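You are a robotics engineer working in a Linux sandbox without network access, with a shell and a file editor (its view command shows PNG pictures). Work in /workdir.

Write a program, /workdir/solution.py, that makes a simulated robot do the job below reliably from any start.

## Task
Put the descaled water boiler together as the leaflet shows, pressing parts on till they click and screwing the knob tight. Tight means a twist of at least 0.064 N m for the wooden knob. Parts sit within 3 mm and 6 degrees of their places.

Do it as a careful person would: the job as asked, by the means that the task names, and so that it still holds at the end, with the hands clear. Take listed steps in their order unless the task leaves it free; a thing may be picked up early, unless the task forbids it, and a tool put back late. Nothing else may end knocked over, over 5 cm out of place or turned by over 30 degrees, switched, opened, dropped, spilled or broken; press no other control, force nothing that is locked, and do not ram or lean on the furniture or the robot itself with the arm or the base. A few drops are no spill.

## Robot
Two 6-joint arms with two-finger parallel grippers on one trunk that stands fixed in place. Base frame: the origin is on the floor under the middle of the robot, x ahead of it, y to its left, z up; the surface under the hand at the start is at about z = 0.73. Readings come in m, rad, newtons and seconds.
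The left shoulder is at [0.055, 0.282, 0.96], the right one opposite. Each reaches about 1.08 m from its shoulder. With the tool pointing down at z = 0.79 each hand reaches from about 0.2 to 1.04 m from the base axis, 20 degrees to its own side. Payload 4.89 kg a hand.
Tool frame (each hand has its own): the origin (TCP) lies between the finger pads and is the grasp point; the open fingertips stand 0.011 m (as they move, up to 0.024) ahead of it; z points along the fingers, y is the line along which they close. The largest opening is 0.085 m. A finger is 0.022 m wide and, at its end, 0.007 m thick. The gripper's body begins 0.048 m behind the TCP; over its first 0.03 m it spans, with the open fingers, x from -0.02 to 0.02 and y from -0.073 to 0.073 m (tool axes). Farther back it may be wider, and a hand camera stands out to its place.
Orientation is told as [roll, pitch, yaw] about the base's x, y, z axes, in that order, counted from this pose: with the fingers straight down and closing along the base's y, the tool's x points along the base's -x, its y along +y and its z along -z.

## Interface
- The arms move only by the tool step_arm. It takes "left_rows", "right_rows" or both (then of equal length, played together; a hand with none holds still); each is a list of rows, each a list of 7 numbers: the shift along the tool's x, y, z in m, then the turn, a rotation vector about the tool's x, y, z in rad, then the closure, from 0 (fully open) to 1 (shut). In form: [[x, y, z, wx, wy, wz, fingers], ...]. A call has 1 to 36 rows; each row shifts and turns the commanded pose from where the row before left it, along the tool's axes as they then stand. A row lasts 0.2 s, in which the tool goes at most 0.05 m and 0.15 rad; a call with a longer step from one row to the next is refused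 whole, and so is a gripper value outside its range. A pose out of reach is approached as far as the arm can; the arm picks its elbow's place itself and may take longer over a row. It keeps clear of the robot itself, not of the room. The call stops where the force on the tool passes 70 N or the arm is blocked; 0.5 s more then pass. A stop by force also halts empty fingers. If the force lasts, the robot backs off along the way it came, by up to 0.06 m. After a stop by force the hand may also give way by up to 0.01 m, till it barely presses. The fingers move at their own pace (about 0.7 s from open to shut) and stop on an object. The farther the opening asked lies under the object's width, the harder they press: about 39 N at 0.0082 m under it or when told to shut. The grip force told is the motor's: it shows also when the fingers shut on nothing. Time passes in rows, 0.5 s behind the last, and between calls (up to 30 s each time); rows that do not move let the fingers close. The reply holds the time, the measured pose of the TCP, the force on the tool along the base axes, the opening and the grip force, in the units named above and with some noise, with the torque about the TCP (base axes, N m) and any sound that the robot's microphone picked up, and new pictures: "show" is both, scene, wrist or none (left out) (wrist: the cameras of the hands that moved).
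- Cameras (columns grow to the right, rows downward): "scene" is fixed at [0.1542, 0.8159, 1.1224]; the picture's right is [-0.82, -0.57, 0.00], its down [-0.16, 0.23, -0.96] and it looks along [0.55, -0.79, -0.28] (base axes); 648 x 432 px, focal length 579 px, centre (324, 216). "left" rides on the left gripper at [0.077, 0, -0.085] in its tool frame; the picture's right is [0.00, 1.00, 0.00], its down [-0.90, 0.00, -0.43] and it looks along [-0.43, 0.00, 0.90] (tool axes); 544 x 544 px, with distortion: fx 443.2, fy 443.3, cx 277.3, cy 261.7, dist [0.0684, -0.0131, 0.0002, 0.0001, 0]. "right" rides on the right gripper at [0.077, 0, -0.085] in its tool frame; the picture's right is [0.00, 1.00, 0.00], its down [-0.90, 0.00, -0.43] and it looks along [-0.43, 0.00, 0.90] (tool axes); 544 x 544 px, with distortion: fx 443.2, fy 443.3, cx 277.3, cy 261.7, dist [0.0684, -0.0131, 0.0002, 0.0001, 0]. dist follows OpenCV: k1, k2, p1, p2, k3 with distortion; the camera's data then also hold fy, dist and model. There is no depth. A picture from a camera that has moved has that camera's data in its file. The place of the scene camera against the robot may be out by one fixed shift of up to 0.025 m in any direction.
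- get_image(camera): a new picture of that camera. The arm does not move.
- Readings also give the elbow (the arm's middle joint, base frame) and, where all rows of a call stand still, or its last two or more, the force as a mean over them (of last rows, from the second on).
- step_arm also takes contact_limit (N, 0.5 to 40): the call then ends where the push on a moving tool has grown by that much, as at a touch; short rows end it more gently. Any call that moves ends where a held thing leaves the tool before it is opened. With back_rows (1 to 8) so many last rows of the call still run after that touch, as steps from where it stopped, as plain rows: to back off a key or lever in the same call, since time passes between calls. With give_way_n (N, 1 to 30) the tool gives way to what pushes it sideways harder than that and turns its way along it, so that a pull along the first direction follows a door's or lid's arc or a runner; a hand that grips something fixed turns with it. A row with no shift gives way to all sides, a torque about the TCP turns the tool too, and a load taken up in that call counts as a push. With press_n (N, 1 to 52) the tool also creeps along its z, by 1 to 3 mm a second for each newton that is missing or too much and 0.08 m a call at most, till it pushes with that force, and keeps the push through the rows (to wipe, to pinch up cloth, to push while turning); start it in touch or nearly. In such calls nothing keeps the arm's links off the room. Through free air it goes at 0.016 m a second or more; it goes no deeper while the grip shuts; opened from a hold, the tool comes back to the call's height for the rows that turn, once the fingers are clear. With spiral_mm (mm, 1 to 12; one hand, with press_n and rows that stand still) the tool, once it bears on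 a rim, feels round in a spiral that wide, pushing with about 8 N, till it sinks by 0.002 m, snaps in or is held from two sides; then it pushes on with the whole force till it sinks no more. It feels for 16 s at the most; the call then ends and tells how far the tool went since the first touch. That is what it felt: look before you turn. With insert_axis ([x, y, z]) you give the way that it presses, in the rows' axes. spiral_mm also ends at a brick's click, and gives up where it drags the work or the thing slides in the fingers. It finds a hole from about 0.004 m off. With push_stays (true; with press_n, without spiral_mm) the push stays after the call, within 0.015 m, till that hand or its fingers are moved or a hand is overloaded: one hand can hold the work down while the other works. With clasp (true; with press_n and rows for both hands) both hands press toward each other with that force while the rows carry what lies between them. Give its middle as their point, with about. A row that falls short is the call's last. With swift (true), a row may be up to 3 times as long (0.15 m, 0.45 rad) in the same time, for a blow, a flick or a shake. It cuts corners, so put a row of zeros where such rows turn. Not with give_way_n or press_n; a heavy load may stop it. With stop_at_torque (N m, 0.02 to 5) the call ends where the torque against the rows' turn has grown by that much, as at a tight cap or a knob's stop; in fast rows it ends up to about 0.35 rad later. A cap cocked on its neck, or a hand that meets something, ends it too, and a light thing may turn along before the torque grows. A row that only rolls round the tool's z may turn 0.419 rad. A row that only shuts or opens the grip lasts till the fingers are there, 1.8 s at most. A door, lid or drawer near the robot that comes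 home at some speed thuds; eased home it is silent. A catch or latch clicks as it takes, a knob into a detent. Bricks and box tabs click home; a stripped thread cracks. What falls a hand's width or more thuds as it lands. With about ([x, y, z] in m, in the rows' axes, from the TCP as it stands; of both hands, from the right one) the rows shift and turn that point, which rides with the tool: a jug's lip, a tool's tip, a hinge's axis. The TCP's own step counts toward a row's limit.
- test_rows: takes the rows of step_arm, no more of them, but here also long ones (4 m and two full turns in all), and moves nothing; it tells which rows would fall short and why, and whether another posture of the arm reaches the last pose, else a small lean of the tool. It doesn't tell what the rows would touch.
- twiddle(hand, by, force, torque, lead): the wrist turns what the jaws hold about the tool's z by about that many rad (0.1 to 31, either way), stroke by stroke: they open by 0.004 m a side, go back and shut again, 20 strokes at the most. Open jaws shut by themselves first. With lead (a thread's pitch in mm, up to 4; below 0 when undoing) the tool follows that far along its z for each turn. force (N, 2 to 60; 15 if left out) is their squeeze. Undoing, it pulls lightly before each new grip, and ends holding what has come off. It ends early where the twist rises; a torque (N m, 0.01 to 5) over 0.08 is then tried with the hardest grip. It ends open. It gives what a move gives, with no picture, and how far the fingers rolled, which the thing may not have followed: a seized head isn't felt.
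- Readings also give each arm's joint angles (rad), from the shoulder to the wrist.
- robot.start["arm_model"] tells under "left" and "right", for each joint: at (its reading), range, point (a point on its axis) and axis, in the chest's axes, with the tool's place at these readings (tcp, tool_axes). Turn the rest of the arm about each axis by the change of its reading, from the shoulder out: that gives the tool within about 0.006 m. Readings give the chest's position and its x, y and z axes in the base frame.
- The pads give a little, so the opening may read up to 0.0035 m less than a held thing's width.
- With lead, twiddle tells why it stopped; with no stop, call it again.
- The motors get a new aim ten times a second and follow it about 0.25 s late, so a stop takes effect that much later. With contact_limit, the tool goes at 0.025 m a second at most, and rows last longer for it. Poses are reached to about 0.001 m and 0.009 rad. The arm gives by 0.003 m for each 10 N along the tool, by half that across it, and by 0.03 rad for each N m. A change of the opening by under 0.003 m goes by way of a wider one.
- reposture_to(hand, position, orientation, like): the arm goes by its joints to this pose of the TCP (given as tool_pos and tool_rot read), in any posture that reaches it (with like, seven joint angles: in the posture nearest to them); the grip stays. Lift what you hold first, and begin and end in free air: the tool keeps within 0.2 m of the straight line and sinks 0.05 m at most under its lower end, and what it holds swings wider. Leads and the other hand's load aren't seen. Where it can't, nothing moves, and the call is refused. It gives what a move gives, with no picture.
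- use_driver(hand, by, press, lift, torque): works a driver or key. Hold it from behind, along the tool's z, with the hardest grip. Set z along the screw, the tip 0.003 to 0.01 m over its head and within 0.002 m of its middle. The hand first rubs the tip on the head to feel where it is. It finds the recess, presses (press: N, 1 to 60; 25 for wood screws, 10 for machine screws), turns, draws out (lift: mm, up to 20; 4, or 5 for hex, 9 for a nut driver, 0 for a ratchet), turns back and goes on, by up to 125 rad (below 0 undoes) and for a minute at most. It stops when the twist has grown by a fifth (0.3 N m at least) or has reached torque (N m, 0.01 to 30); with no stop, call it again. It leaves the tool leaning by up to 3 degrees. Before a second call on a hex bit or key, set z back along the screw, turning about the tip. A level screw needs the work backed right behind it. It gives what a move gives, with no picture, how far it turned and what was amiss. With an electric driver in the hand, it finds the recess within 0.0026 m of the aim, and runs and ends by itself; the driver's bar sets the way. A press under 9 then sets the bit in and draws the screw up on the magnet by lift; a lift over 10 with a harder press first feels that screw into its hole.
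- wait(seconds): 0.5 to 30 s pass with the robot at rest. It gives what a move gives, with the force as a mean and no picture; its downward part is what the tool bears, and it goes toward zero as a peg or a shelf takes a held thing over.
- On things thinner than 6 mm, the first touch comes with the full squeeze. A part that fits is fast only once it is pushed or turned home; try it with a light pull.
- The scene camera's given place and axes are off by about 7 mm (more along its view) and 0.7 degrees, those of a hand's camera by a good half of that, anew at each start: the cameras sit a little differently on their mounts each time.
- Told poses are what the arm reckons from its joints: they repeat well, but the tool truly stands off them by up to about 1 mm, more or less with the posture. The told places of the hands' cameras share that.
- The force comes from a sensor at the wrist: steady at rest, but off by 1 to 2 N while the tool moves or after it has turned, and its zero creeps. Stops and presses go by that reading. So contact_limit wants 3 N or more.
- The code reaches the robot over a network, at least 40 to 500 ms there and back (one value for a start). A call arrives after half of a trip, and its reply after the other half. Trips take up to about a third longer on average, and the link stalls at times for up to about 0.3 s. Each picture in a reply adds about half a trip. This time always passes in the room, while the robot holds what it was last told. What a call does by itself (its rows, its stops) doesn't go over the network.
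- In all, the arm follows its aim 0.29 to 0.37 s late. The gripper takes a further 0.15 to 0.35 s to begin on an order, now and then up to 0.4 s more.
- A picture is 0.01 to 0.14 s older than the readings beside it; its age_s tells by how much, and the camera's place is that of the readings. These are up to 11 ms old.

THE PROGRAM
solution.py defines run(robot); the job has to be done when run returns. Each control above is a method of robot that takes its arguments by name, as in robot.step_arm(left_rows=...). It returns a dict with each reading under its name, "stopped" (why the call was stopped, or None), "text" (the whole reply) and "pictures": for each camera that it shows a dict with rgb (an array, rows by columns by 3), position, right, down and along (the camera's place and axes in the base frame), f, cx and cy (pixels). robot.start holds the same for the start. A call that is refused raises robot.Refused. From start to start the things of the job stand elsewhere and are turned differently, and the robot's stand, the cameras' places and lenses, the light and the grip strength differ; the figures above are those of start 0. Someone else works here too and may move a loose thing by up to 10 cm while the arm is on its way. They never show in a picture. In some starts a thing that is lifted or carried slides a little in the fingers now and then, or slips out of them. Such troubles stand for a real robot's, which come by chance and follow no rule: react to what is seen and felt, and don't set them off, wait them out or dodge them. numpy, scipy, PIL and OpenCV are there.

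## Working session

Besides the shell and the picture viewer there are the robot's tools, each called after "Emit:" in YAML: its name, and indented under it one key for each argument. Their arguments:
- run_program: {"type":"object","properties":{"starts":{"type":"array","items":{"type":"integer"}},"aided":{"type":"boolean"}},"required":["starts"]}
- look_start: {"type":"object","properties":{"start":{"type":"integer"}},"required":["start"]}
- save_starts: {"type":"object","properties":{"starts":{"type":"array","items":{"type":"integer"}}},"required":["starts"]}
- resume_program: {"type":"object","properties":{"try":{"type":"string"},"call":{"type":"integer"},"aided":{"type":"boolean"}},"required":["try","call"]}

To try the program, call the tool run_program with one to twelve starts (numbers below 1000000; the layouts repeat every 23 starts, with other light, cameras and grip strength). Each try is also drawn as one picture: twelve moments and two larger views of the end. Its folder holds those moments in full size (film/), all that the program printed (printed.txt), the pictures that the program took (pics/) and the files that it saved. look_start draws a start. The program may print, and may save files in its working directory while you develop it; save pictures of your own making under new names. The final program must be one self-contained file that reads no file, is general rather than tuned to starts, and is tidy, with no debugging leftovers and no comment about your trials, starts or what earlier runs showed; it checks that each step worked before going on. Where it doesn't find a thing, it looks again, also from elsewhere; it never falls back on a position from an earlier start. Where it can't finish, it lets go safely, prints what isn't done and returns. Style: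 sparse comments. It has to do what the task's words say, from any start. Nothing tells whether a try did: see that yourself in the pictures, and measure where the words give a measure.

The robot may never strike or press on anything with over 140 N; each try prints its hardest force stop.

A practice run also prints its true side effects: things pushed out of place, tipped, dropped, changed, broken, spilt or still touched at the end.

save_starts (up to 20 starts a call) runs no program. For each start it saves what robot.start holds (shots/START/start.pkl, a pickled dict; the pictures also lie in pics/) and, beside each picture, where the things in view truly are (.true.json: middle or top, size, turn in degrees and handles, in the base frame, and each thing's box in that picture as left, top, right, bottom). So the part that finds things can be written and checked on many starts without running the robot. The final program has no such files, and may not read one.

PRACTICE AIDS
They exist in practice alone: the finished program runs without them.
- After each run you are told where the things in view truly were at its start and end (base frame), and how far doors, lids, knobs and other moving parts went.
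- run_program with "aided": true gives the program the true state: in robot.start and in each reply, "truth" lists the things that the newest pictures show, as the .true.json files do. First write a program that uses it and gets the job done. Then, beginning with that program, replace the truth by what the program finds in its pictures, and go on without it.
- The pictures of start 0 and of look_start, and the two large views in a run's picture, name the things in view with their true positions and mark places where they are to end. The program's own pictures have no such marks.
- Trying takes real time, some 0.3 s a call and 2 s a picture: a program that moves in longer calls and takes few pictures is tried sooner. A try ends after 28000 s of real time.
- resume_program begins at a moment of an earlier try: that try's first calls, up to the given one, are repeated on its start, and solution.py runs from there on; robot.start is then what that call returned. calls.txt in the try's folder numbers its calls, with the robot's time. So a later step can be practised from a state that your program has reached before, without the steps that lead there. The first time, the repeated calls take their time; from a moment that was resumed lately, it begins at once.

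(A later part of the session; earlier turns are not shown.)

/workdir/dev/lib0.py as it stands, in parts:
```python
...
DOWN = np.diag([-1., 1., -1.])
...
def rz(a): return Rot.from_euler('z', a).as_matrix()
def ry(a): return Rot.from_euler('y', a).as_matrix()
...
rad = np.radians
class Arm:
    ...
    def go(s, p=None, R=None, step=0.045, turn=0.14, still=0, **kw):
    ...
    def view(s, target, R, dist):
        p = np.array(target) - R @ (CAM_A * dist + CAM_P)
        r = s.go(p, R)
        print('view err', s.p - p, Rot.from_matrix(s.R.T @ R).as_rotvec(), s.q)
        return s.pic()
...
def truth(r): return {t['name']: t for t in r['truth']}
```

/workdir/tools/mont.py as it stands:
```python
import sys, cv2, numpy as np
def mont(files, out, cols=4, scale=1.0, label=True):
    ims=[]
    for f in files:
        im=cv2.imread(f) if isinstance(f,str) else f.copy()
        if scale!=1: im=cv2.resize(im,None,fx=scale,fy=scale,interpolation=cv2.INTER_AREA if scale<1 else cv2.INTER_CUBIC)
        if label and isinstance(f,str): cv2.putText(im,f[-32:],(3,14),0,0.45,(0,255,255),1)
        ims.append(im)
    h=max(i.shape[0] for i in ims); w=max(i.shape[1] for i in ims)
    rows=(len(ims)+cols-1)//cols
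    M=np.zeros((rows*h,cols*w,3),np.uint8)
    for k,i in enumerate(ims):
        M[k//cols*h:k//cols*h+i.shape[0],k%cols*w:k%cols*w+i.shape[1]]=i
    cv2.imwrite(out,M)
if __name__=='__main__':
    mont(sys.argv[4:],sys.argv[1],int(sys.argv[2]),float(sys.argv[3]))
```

```bash
cd /workdir; ls runs/003_start0 runs/003_start0/pics; cat runs/003_start0/calls.txt | head; python3 tools/mont.py v/a.png 4 1 $(ls runs/003_start0/pics/*left.png | tail -11)
python3 - <<'E'
import cv2,glob,sys
sys.path.insert(0,'tools')
from mont import mont
fs=sorted(glob.glob('runs/003_start0/pics/*left.png'))[-11:]
ims=[cv2.imread(f)[::-1,::-1].copy() for f in fs]
mont(ims[:1],'v/a.png',1,2.5)
mont(ims[1:5],'v/b.png',2,1.7)
mont(ims[5:9],'v/c.png',2,1.7)
mont(ims[9:],'v/d.png',2,1.7)
E
```

```text
runs/003_start0:
calls.txt
film
film.png
pics
printed.txt
solution.py

runs/003_start0/pics:
000_left.json
000_left.png
000_right.json
000_right.png
000_scene.json
000_scene.png
002_left.json
002_left.png
004_left.json
004_left.png
007_left.json
007_left.png
009_left.json
009_left.png
011_left.json
011_left.png
014_left.json
014_left.png
016_left.json
016_left.png
018_left.json
018_left.png
021_left.json
021_left.png
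023_left.json
023_left.png
025_left.json
025_left.png
026_scene.json
026_scene.png
1 1.7 s step_arm
2 1.8 s get_image
3 4.2 s step_arm
4 4.2 s get_image
5 5.6 s step_arm
6 5.7 s get_image
7 7.1 s step_arm
8 7.2 s get_image
9 8.6 s step_arm
10 8.7 s get_image
```

View /workdir/v/a.png

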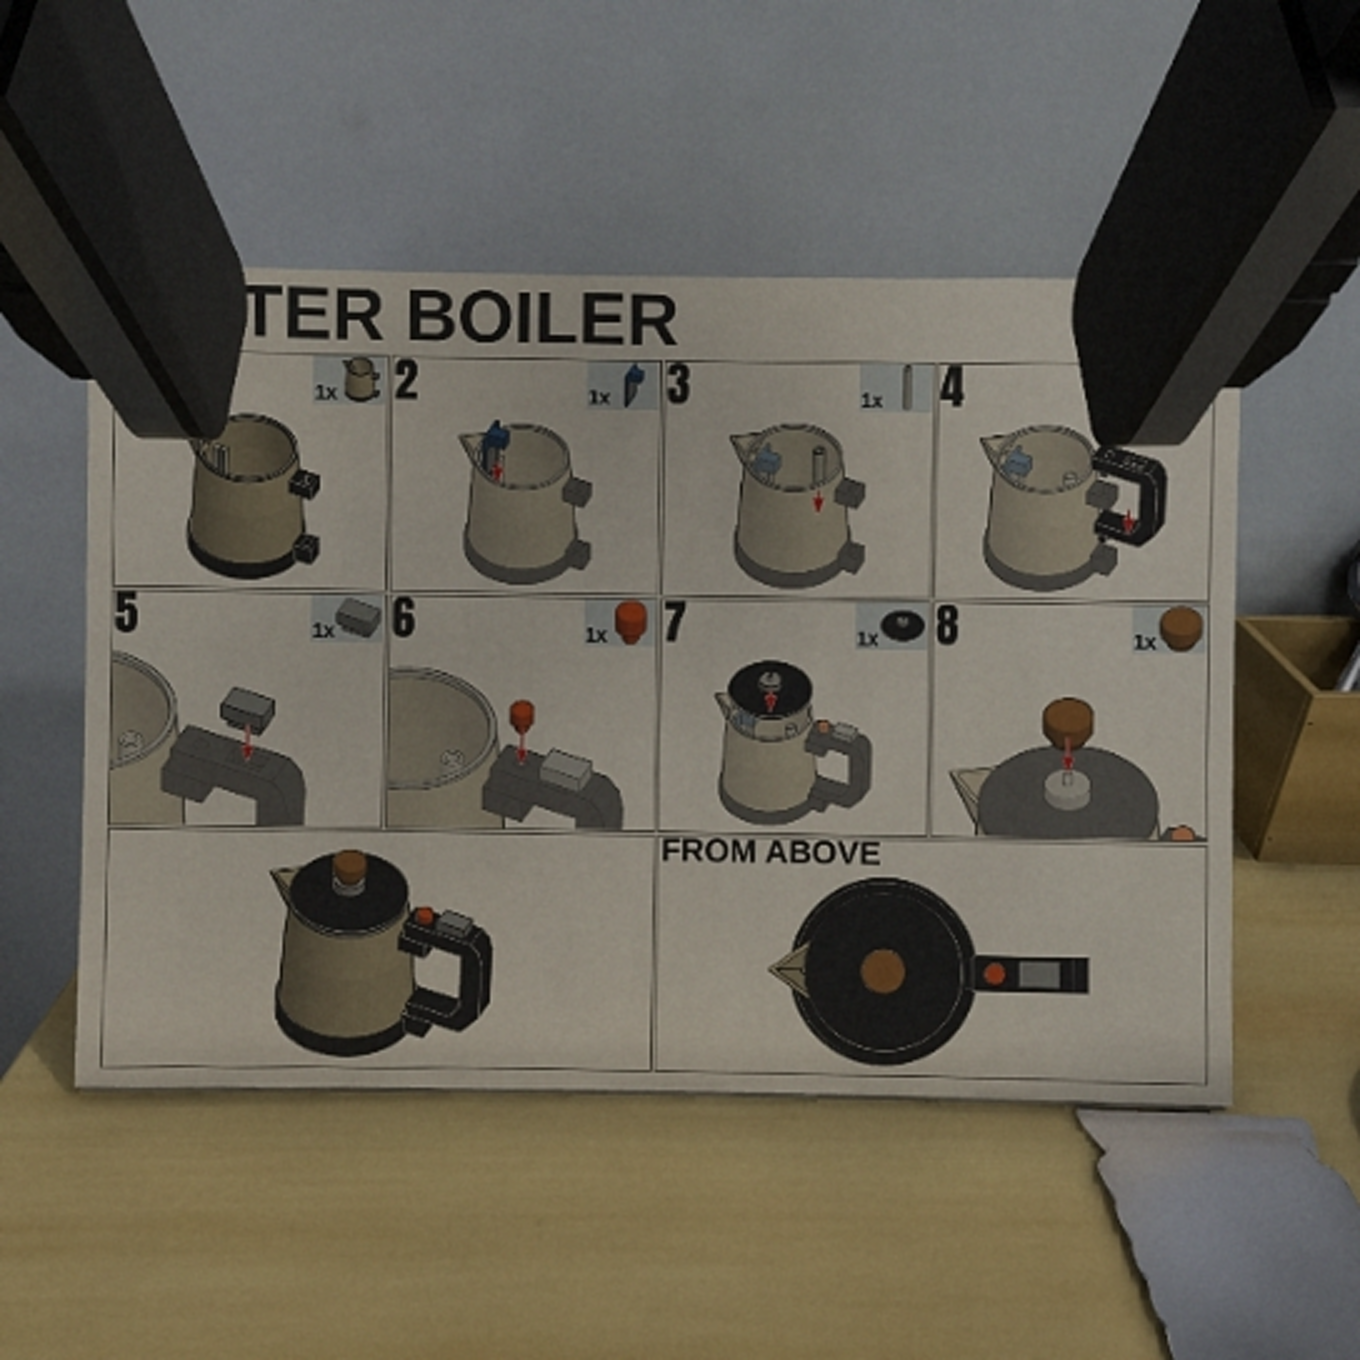

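View /workdir/v/b.png

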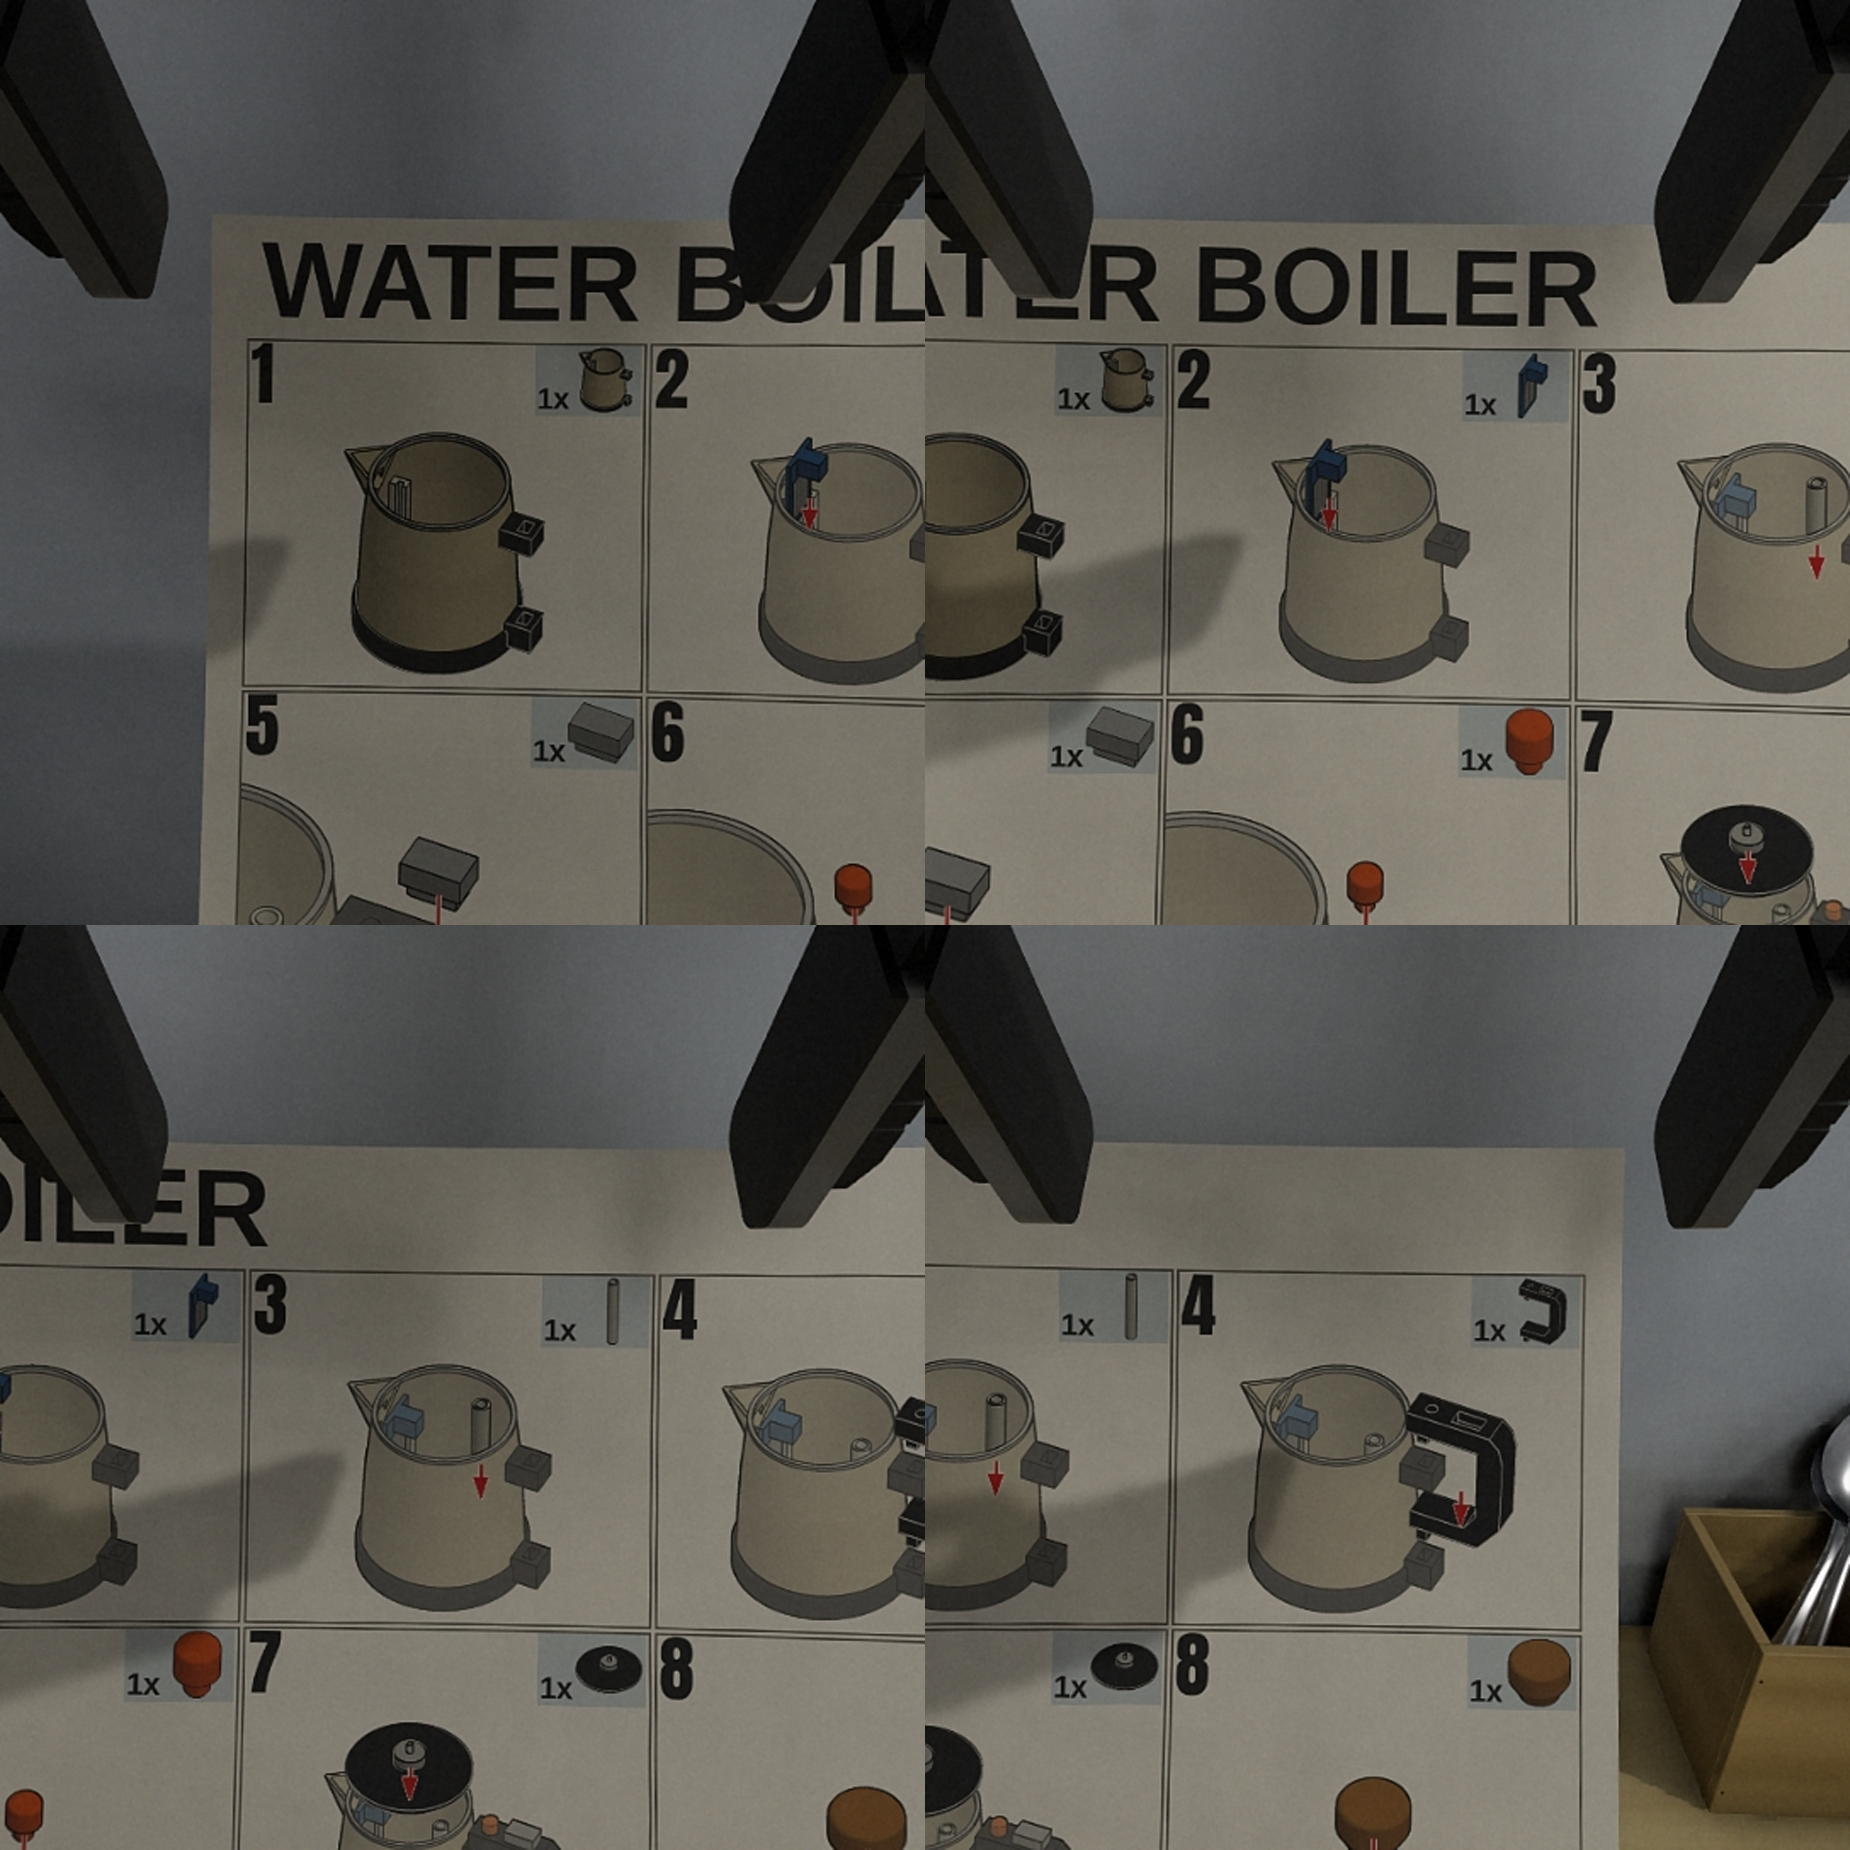

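View /workdir/v/c.png

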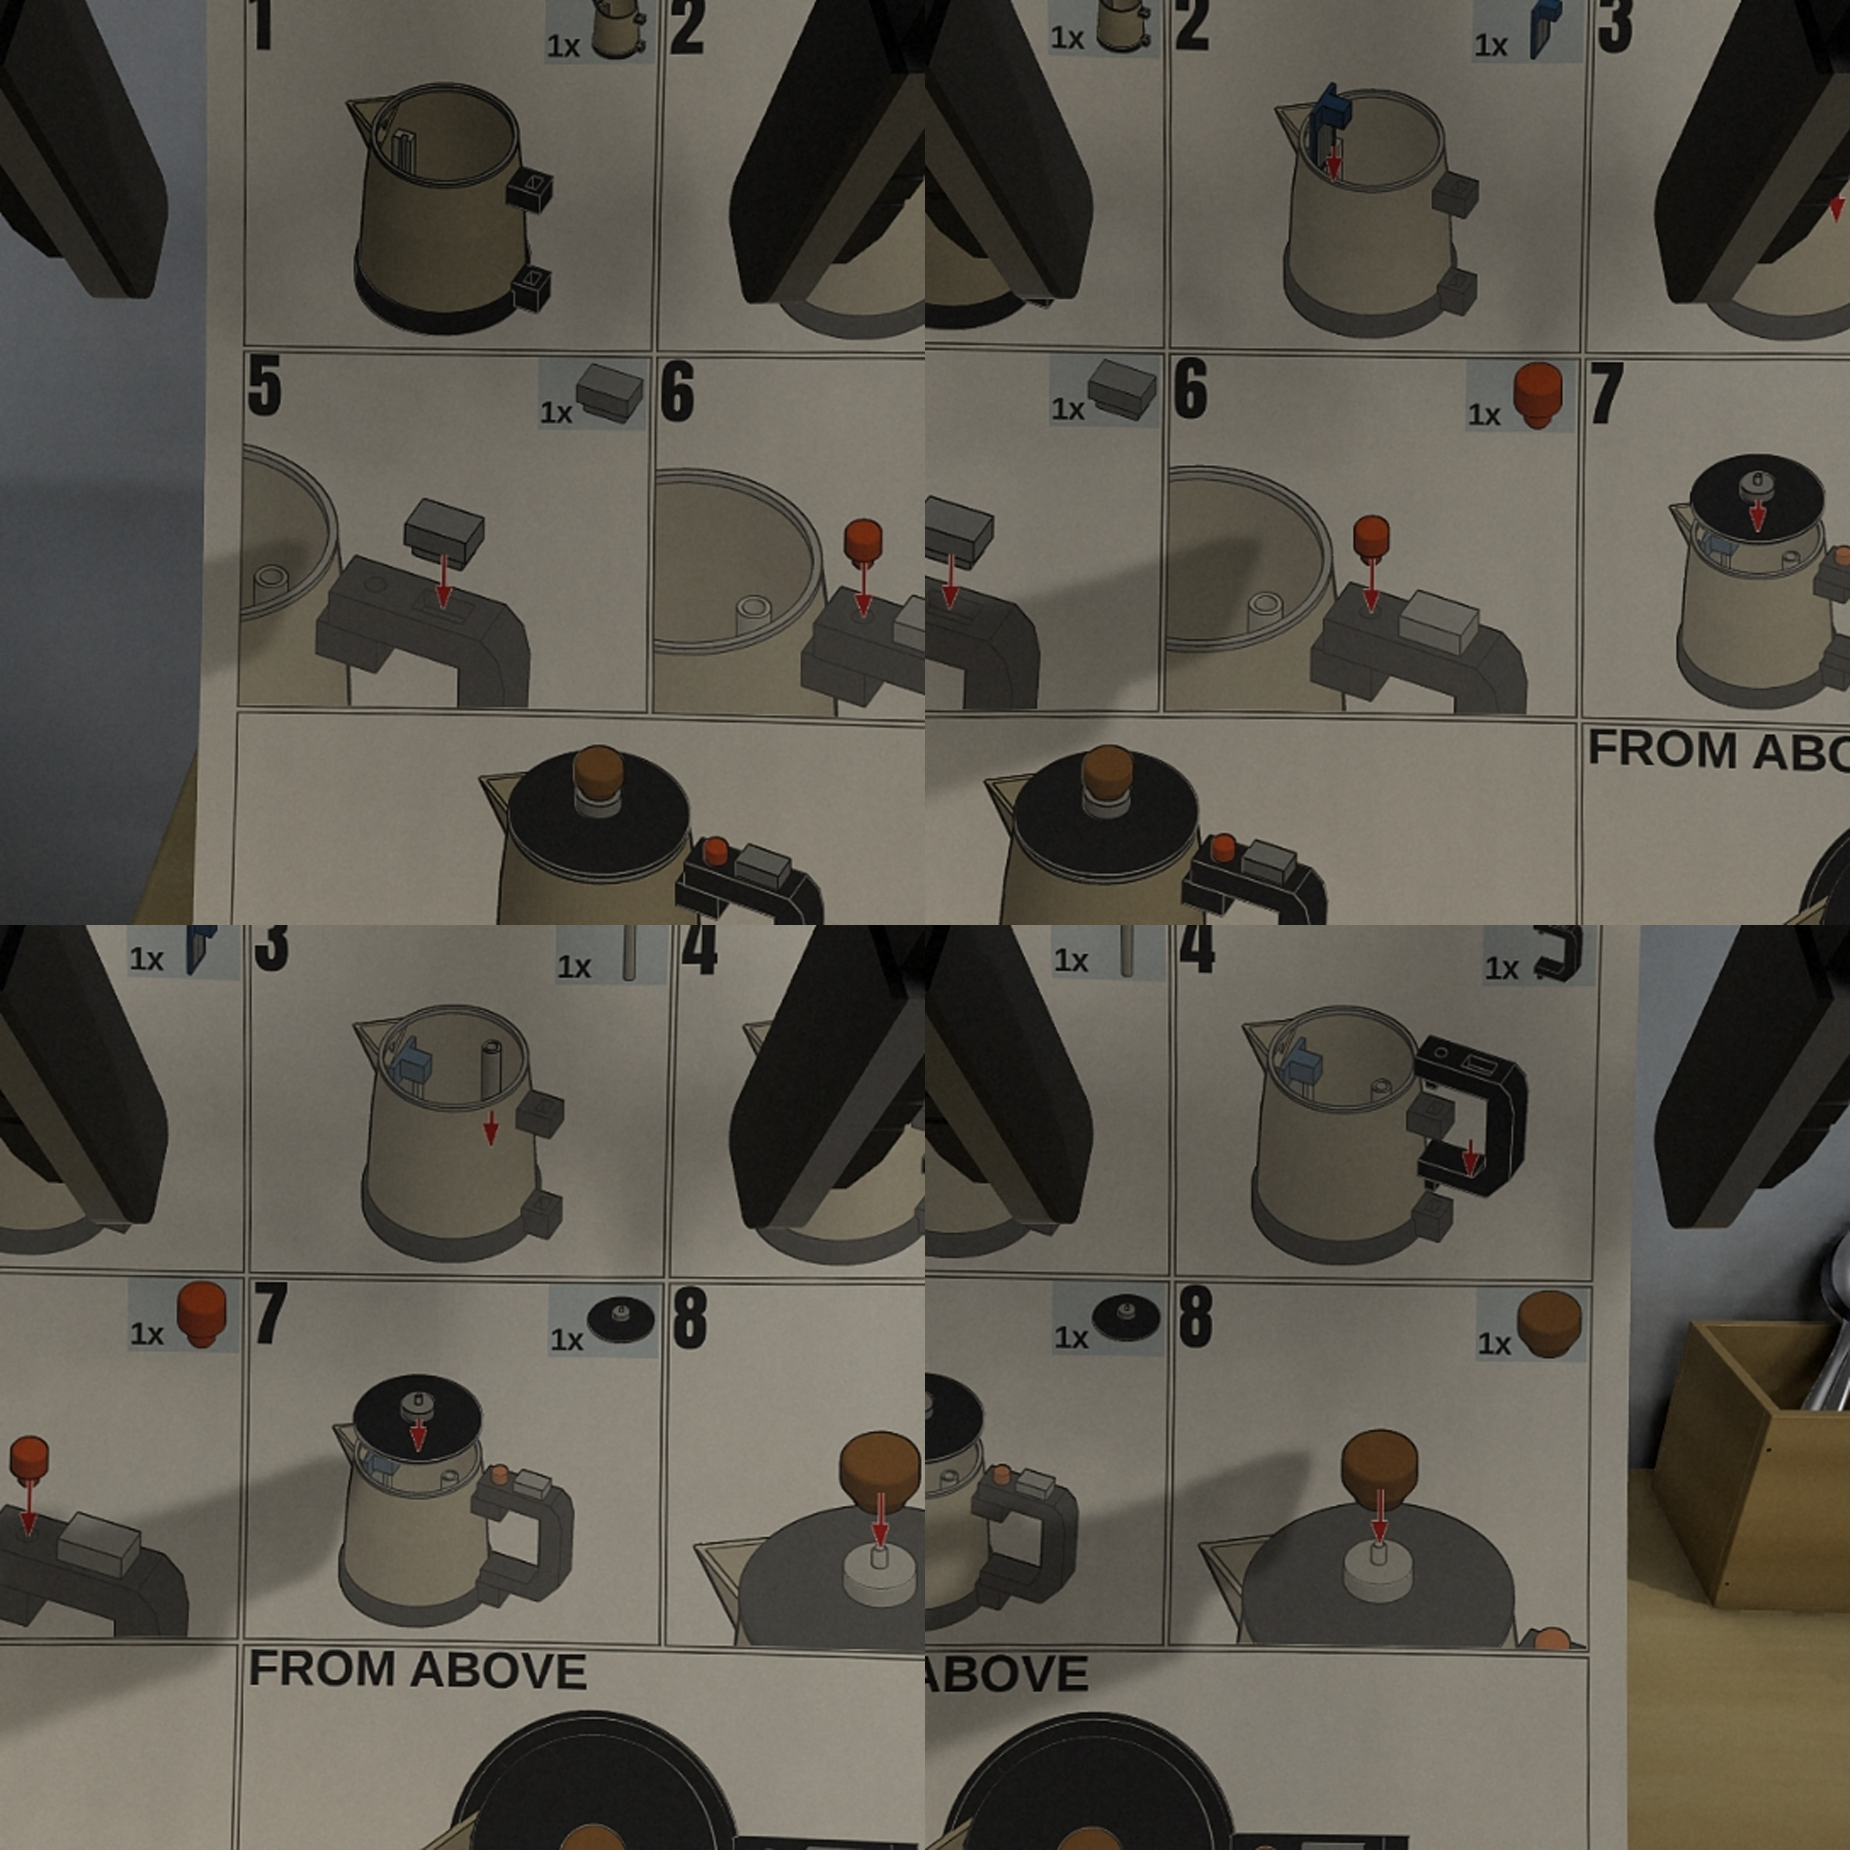

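View /workdir/v/d.png

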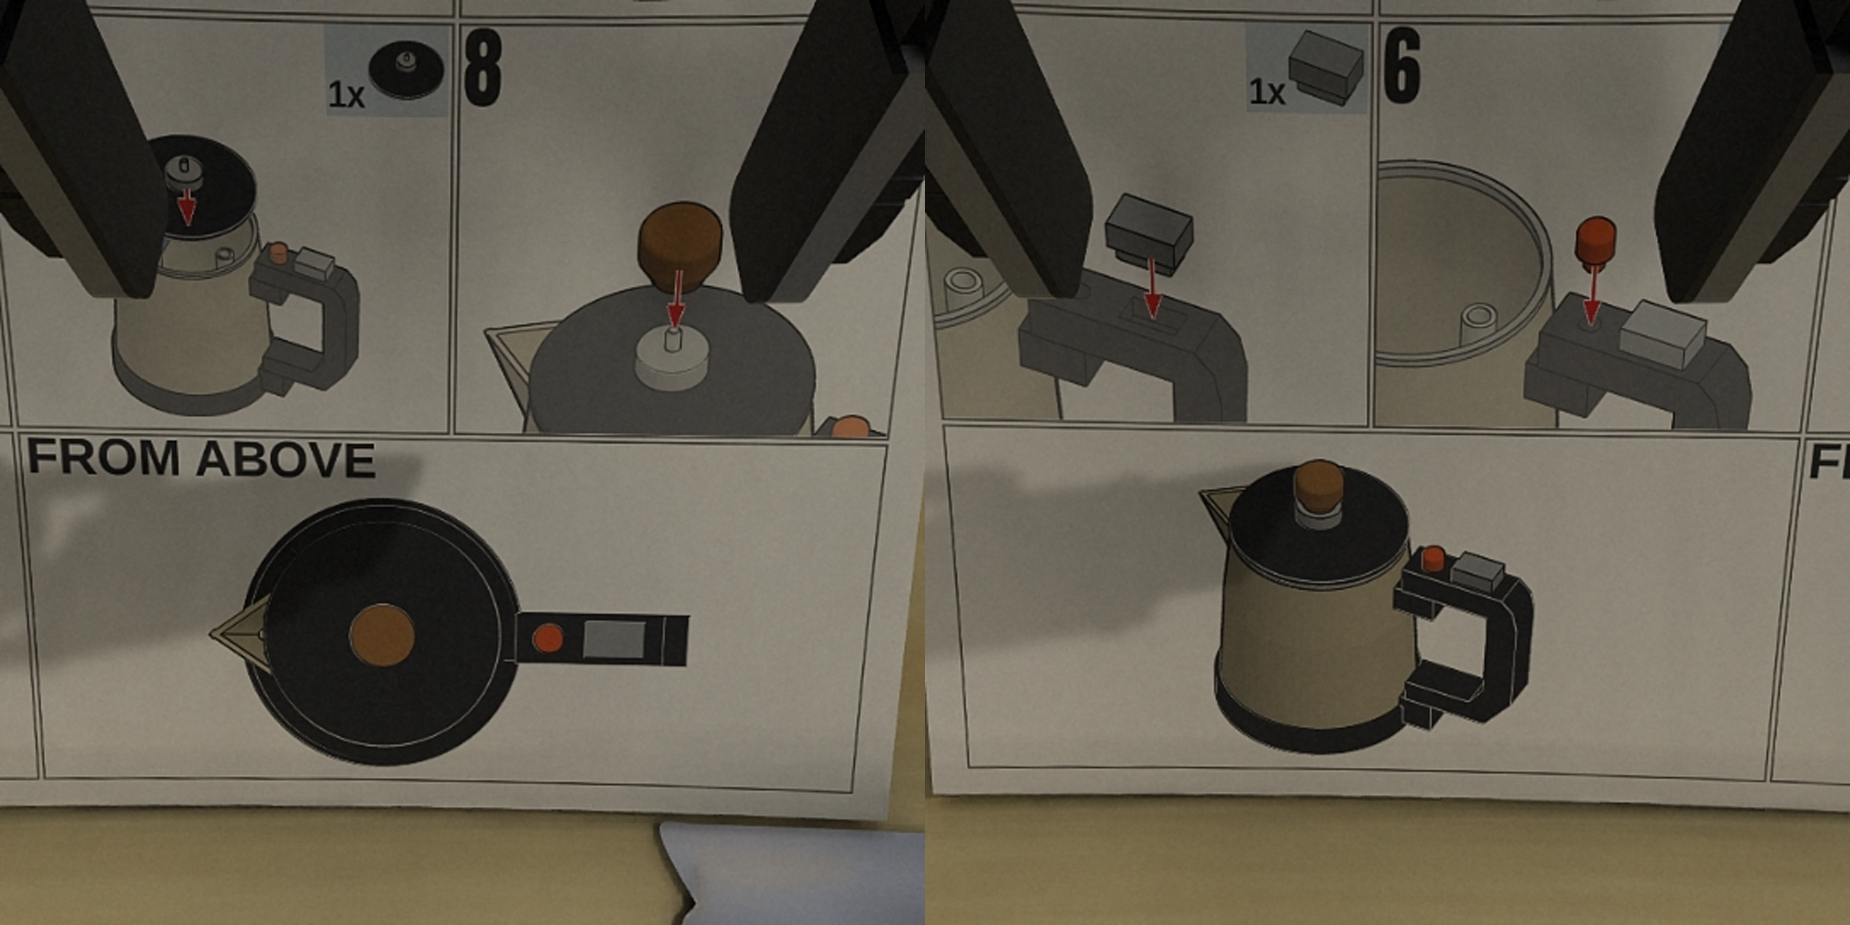

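```bash
cd /workdir; cat > dev/e2.py <<'E'
def run(robot):
    L, Rr = Arm(robot, 'left'), Arm(robot, 'right')
    T = truth(robot.start)
    b = np.array([0.633, 0.011, 0.86])
    Rr.go([0.55, -0.45, 1.05])
    for yaw in (0, -90, 90):
        for tilt, d in ((25, 0.17), (8, 0.17), (-15, 0.2)):
            L.view(b, rz(rad(yaw)) @ ry(rad(tilt)) @ DOWN, d)
    L.go([0.55, 0.45, 1.05], DOWN)
    Rr.go([0.6, -0.25, 1.05])
    s = np.array([0.635, -0.06, 0.83])
    for yaw, tilt in ((90, 0), (90, -25), (45, -20), (0, -25), (0,25)):
        Rr.view(s, rz(rad(yaw)) @ ry(rad(tilt)) @ DOWN, 0.2)
    Rr.go([0.6, -0.25, 1.0], DOWN)
    for n, d in (('water boiler handle', 0.2), ('switch cover', 0.14), ('lamp lens', 0.14)):
        for yaw, tilt in ((0, 25), (0, -35), (60, -30)):
            Rr.view(T[n]['centre'], rz(rad(yaw)) @ ry(rad(tilt)) @ DOWN, d + (0.02 if tilt > 0 else 0))
        Rr.go(Rr.cp + [0, 0, 0.1])
    Rr.go([0.55, -0.45, 1.05], DOWN)
    for n, d in (('water boiler lid', 0.17), ('wooden knob', 0.15)):
        for yaw, tilt in ((0, 25), (0, -35), (-60, -45)):
            L.view(T[n]['centre'], rz(rad(yaw)) @ ry(rad(tilt)) @ DOWN, d + (0.02 if tilt > 0 else 0))
        L.go(L.cp + [0, 0, 0.1])
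    L.go([0.5, 0.3, 0.98], DOWN)
    L.view([0.522, 0.21, 0.84], ry(rad(25)) @ DOWN, 0.16)
    L.view([0.522, 0.21, 0.80], ry(rad(-25)) @ DOWN, 0.2)
    L.go([0.48, 0.1, 0.93], DOWN)
    for yaw, tilt in ((0, 20), (0, -30), (45, -30), (85, -20)):
        L.view(np.array(T['scale filter']['centre']) + [0, -0.01, 0], rz(rad(yaw)) @ ry(rad(tilt)) @ DOWN, 0.19)
E
cat dev/lib0.py dev/e2.py > solution.py
```

```text
(no output)
```

Emit:
run_program:
  starts: [0]
  aided: true

```text
start 0: the program ran to its end; ended at 109 s after 82 calls; force stops 0; side effects: none; picture: runs/004_start0/film.png
truly, at the start (base frame, m): water boiler body middle [0.633, 0.011, 0.8], turned -88.0 degrees; scale filter middle [0.487, 0.128, 0.742], turned 81.0 degrees; steam tube middle [0.522, 0.21, 0.789], turned -91.0 degrees; water boiler handle middle [0.577, -0.187, 0.75], turned -91.0 degrees; switch cover middle [0.617, -0.373, 0.747], turned 101.0 degrees; lamp lens middle [0.693, -0.347, 0.748], turned -142.0 degrees; water boiler lid middle [0.689, 0.342, 0.756], turned -67.0 degrees; wooden knob middle [0.57, 0.35, 0.749], turned -152.0 degrees; boiler handle board middle [0.591, -0.239, 0.738], turned -91.0 degrees; boiler lid board middle [0.594, 0.298, 0.744], turned -91.0 degrees; water boiler leaflet middle [0.996, 0.241, 0.863], turned -91.0 degrees; kettle lid middle [0.99, -0.306, 0.924], turned to -0.0 degrees (shut 0.0, open 82.0); cup middle [0.864, -0.117, 0.767], turned -86.0 degrees; silver sachet middle [0.837, 0.048, 0.733]; saucer middle [0.863, -0.1, 0.741], turned -90.0 degrees
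truly, at the end (base frame, m): water boiler body middle [0.633, 0.011, 0.8], turned -88.0 degrees; scale filter middle [0.487, 0.128, 0.742], turned 81.0 degrees; steam tube middle [0.522, 0.21, 0.789], turned -91.0 degrees; water boiler handle middle [0.542, -0.142, 0.75], turned -91.0 degrees; switch cover middle [0.617, -0.373, 0.747], turned 101.0 degrees; lamp lens middle [0.693, -0.347, 0.748], turned -142.0 degrees; water boiler lid middle [0.689, 0.342, 0.756], turned -67.0 degrees; wooden knob middle [0.57, 0.35, 0.749], turned -152.0 degrees; boiler lid board middle [0.594, 0.298, 0.744], turned -91.0 degrees; boiler handle board middle [0.591, -0.239, 0.738], turned -91.0 degrees; silver sachet middle [0.837, 0.048, 0.733]; cup middle [0.864, -0.117, 0.767], turned -86.0 degrees; saucer middle [0.863, -0.1, 0.741], turned -90.0 degrees
truly, parts that move: kettle lid turns from 0 (shut) to 82 (open) degrees: -0 at the start, -0 to -0 on the way, -0 at the end
.49 ]
view err [-0.0006  0.     -0.0006] [ 0.0037 -0.0003 -0.0027] [0.459 0.375 0.    1.93  2.704 1.756 0.424]
view err [-0.0004  0.0002 -0.    ] [-0.0008  0.0033  0.0018] [0.3   0.808 0.    0.951 1.342 1.447 0.274]
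view err [ 0.0001 -0.0005 -0.0006] [ 0.0012 -0.0037  0.0018] [0.147 0.613 0.    1.456 1.632 1.508 0.131]
view err [-0.0006 -0.0002 -0.0004] [ 0.0037 -0.0039  0.0025] [0.284 0.442 0.    2.433 3.464 1.728 0.232]
view err [-0.0003 -0.0003 -0.0007] [0.0009 0.0014 0.0016] [-0.129  0.325  0.     2.335  2.878  1.089 -1.124]
view err [ 0.0006  0.0004 -0.0014] [0.0007 0.0003 0.0027] [-0.126  0.695  0.     1.501  1.761  1.623 -0.117]
view err [ 0.0001  0.0008 -0.0006] [ 0.0031 -0.0019  0.0016] [-0.218  0.572  0.     2.374  3.545  1.443 -0.182]
view err [ 0.0006  0.0006 -0.0005] [-0.0016  0.0054  0.0041] [-0.4    0.475  0.     2.175  2.721  1.047 -1.433]
view err [ 0.0004  0.0008 -0.    ] [0.     0.0053 0.    ] [-0.079  0.852  0.     1.196  1.616  1.604 -0.072]
view err [ 0.0001  0.0003 -0.0001] [ 0.0006 -0.0039  0.0008] [-0.127  0.639  0.     2.149  3.391  1.497 -0.106]
view err [ 0.0009  0.0006 -0.0006] [ 0.0044  0.0014 -0.001 ] [-0.302  0.59   0.     1.953  2.665  1.059 -1.318]
view err [-0.0006  0.0004  0.0003] [ 0.003  -0.0067 -0.    ] [-0.073  0.806  0.     1.173  1.538  1.606 -0.066]
view err [-0.001   0.0004  0.0004] [-0.0013  0.0001  0.0025] [-0.127  0.545  0.     2.239  3.389  1.497 -0.101]
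view err [-0.0007  0.0003  0.0003] [ 0.0003 -0.0014  0.0023] [-0.463  0.569  0.     2.08   2.709  0.789 -1.482]
view err [-0.001   0.0001  0.0012] [ 0.0012 -0.0037  0.0018] [-0.099  0.586  0.     1.648  1.798  1.614 -0.089]
view err [-0.0012 -0.0001  0.0011] [ 0.0029 -0.0019 -0.0016] [-0.185  0.513  0.     2.522  3.637  1.468 -0.154]
view err [-0.0007  0.      0.0004] [ 0.0017 -0.0024  0.0037] [-0.564  0.445  0.     2.391  2.798  0.789 -1.623]
view err [-0.0008 -0.0005  0.0006] [-0.001  -0.0047  0.0063] [0.124 0.452 0.    1.625 1.639 1.517 0.119]
view err [-0.0005 -0.0002  0.0009] [-0.003  -0.0003  0.0063] [0.229 0.084 0.    2.45  2.962 1.665 0.213]
view err [-0.0007  0.0001  0.0001] [ 0.0007 -0.0069 -0.0019] [0.293 0.497 0.    1.758 1.913 1.47  0.274]
view err [-0.0002 -0.0006  0.0011] [-0.001  -0.0056  0.0017] [0.518 0.389 0.    2.429 3.278 1.819 0.463]
view err [-0.0006  0.0001  0.0006] [0.0023 0.0004 0.004 ] [0.681 0.447 0.    2.096 2.601 2.093 1.456]
view err [-0.0002 -0.0003  0.0007] [ 0.0035 -0.0021  0.0014] [0.557 0.475 0.    1.861 2.169 1.876 2.068]
```

```bash
cd /workdir; cat > tools/u.py <<'E'
import cv2,glob,sys,json,numpy as np,os
from mont import mont
def pics(run,cam='*'):
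    d=glob.glob(f'/workdir/runs/{int(run):03d}_*')[0]
    return [f for f in sorted(glob.glob(f'{d}/pics/*_{cam}.png'),key=lambda f:int(os.path.basename(f).split('_')[0])) if not os.path.basename(f).startswith('000')]
def bright(im,g=0.6): return (255*(im/255.)**g).astype(np.uint8)
def crop(f,r=272,c=(277,262),s=1,g=0.6):
    im=bright(cv2.imread(f),g)
    im=cv2.getRectSubPix(im,(2*r,2*r),c)
    im=cv2.resize(im,None,fx=s,fy=s,interpolation=cv2.INTER_CUBIC if s>=1 else cv2.INTER_AREA)
    cv2.putText(im,os.path.basename(f)[:-4],(3,14),0,0.5,(0,255,255),1)
    return im
E
cd tools; python3 - <<'E'
from u import *
fs=pics(4)
print([os.path.basename(f) for f in fs])
mont([crop(f,240,s=1.1) for f in fs[:9]],'../v/a.png',3)
mont([crop(f,200,s=1.2) for f in fs[9:17]],'../v/b.png',4)
E
```

```text
['003_left.png', '006_left.png', '008_left.png', '010_left.png', '013_left.png', '015_left.png', '018_left.png', '020_left.png', '022_left.png', '028_right.png', '030_right.png', '032_right.png', '035_right.png', '037_right.png', '041_right.png', '044_right.png', '046_right.png', '050_right.png', '052_right.png', '054_right.png', '058_right.png', '061_right.png', '063_right.png', '068_left.png', '070_left.png', '073_left.png', '076_left.png', '079_left.png', '081_left.png', '086_left.png', '088_left.png', '092_left.png', '094_left.png', '097_left.png', '099_left.png']
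```

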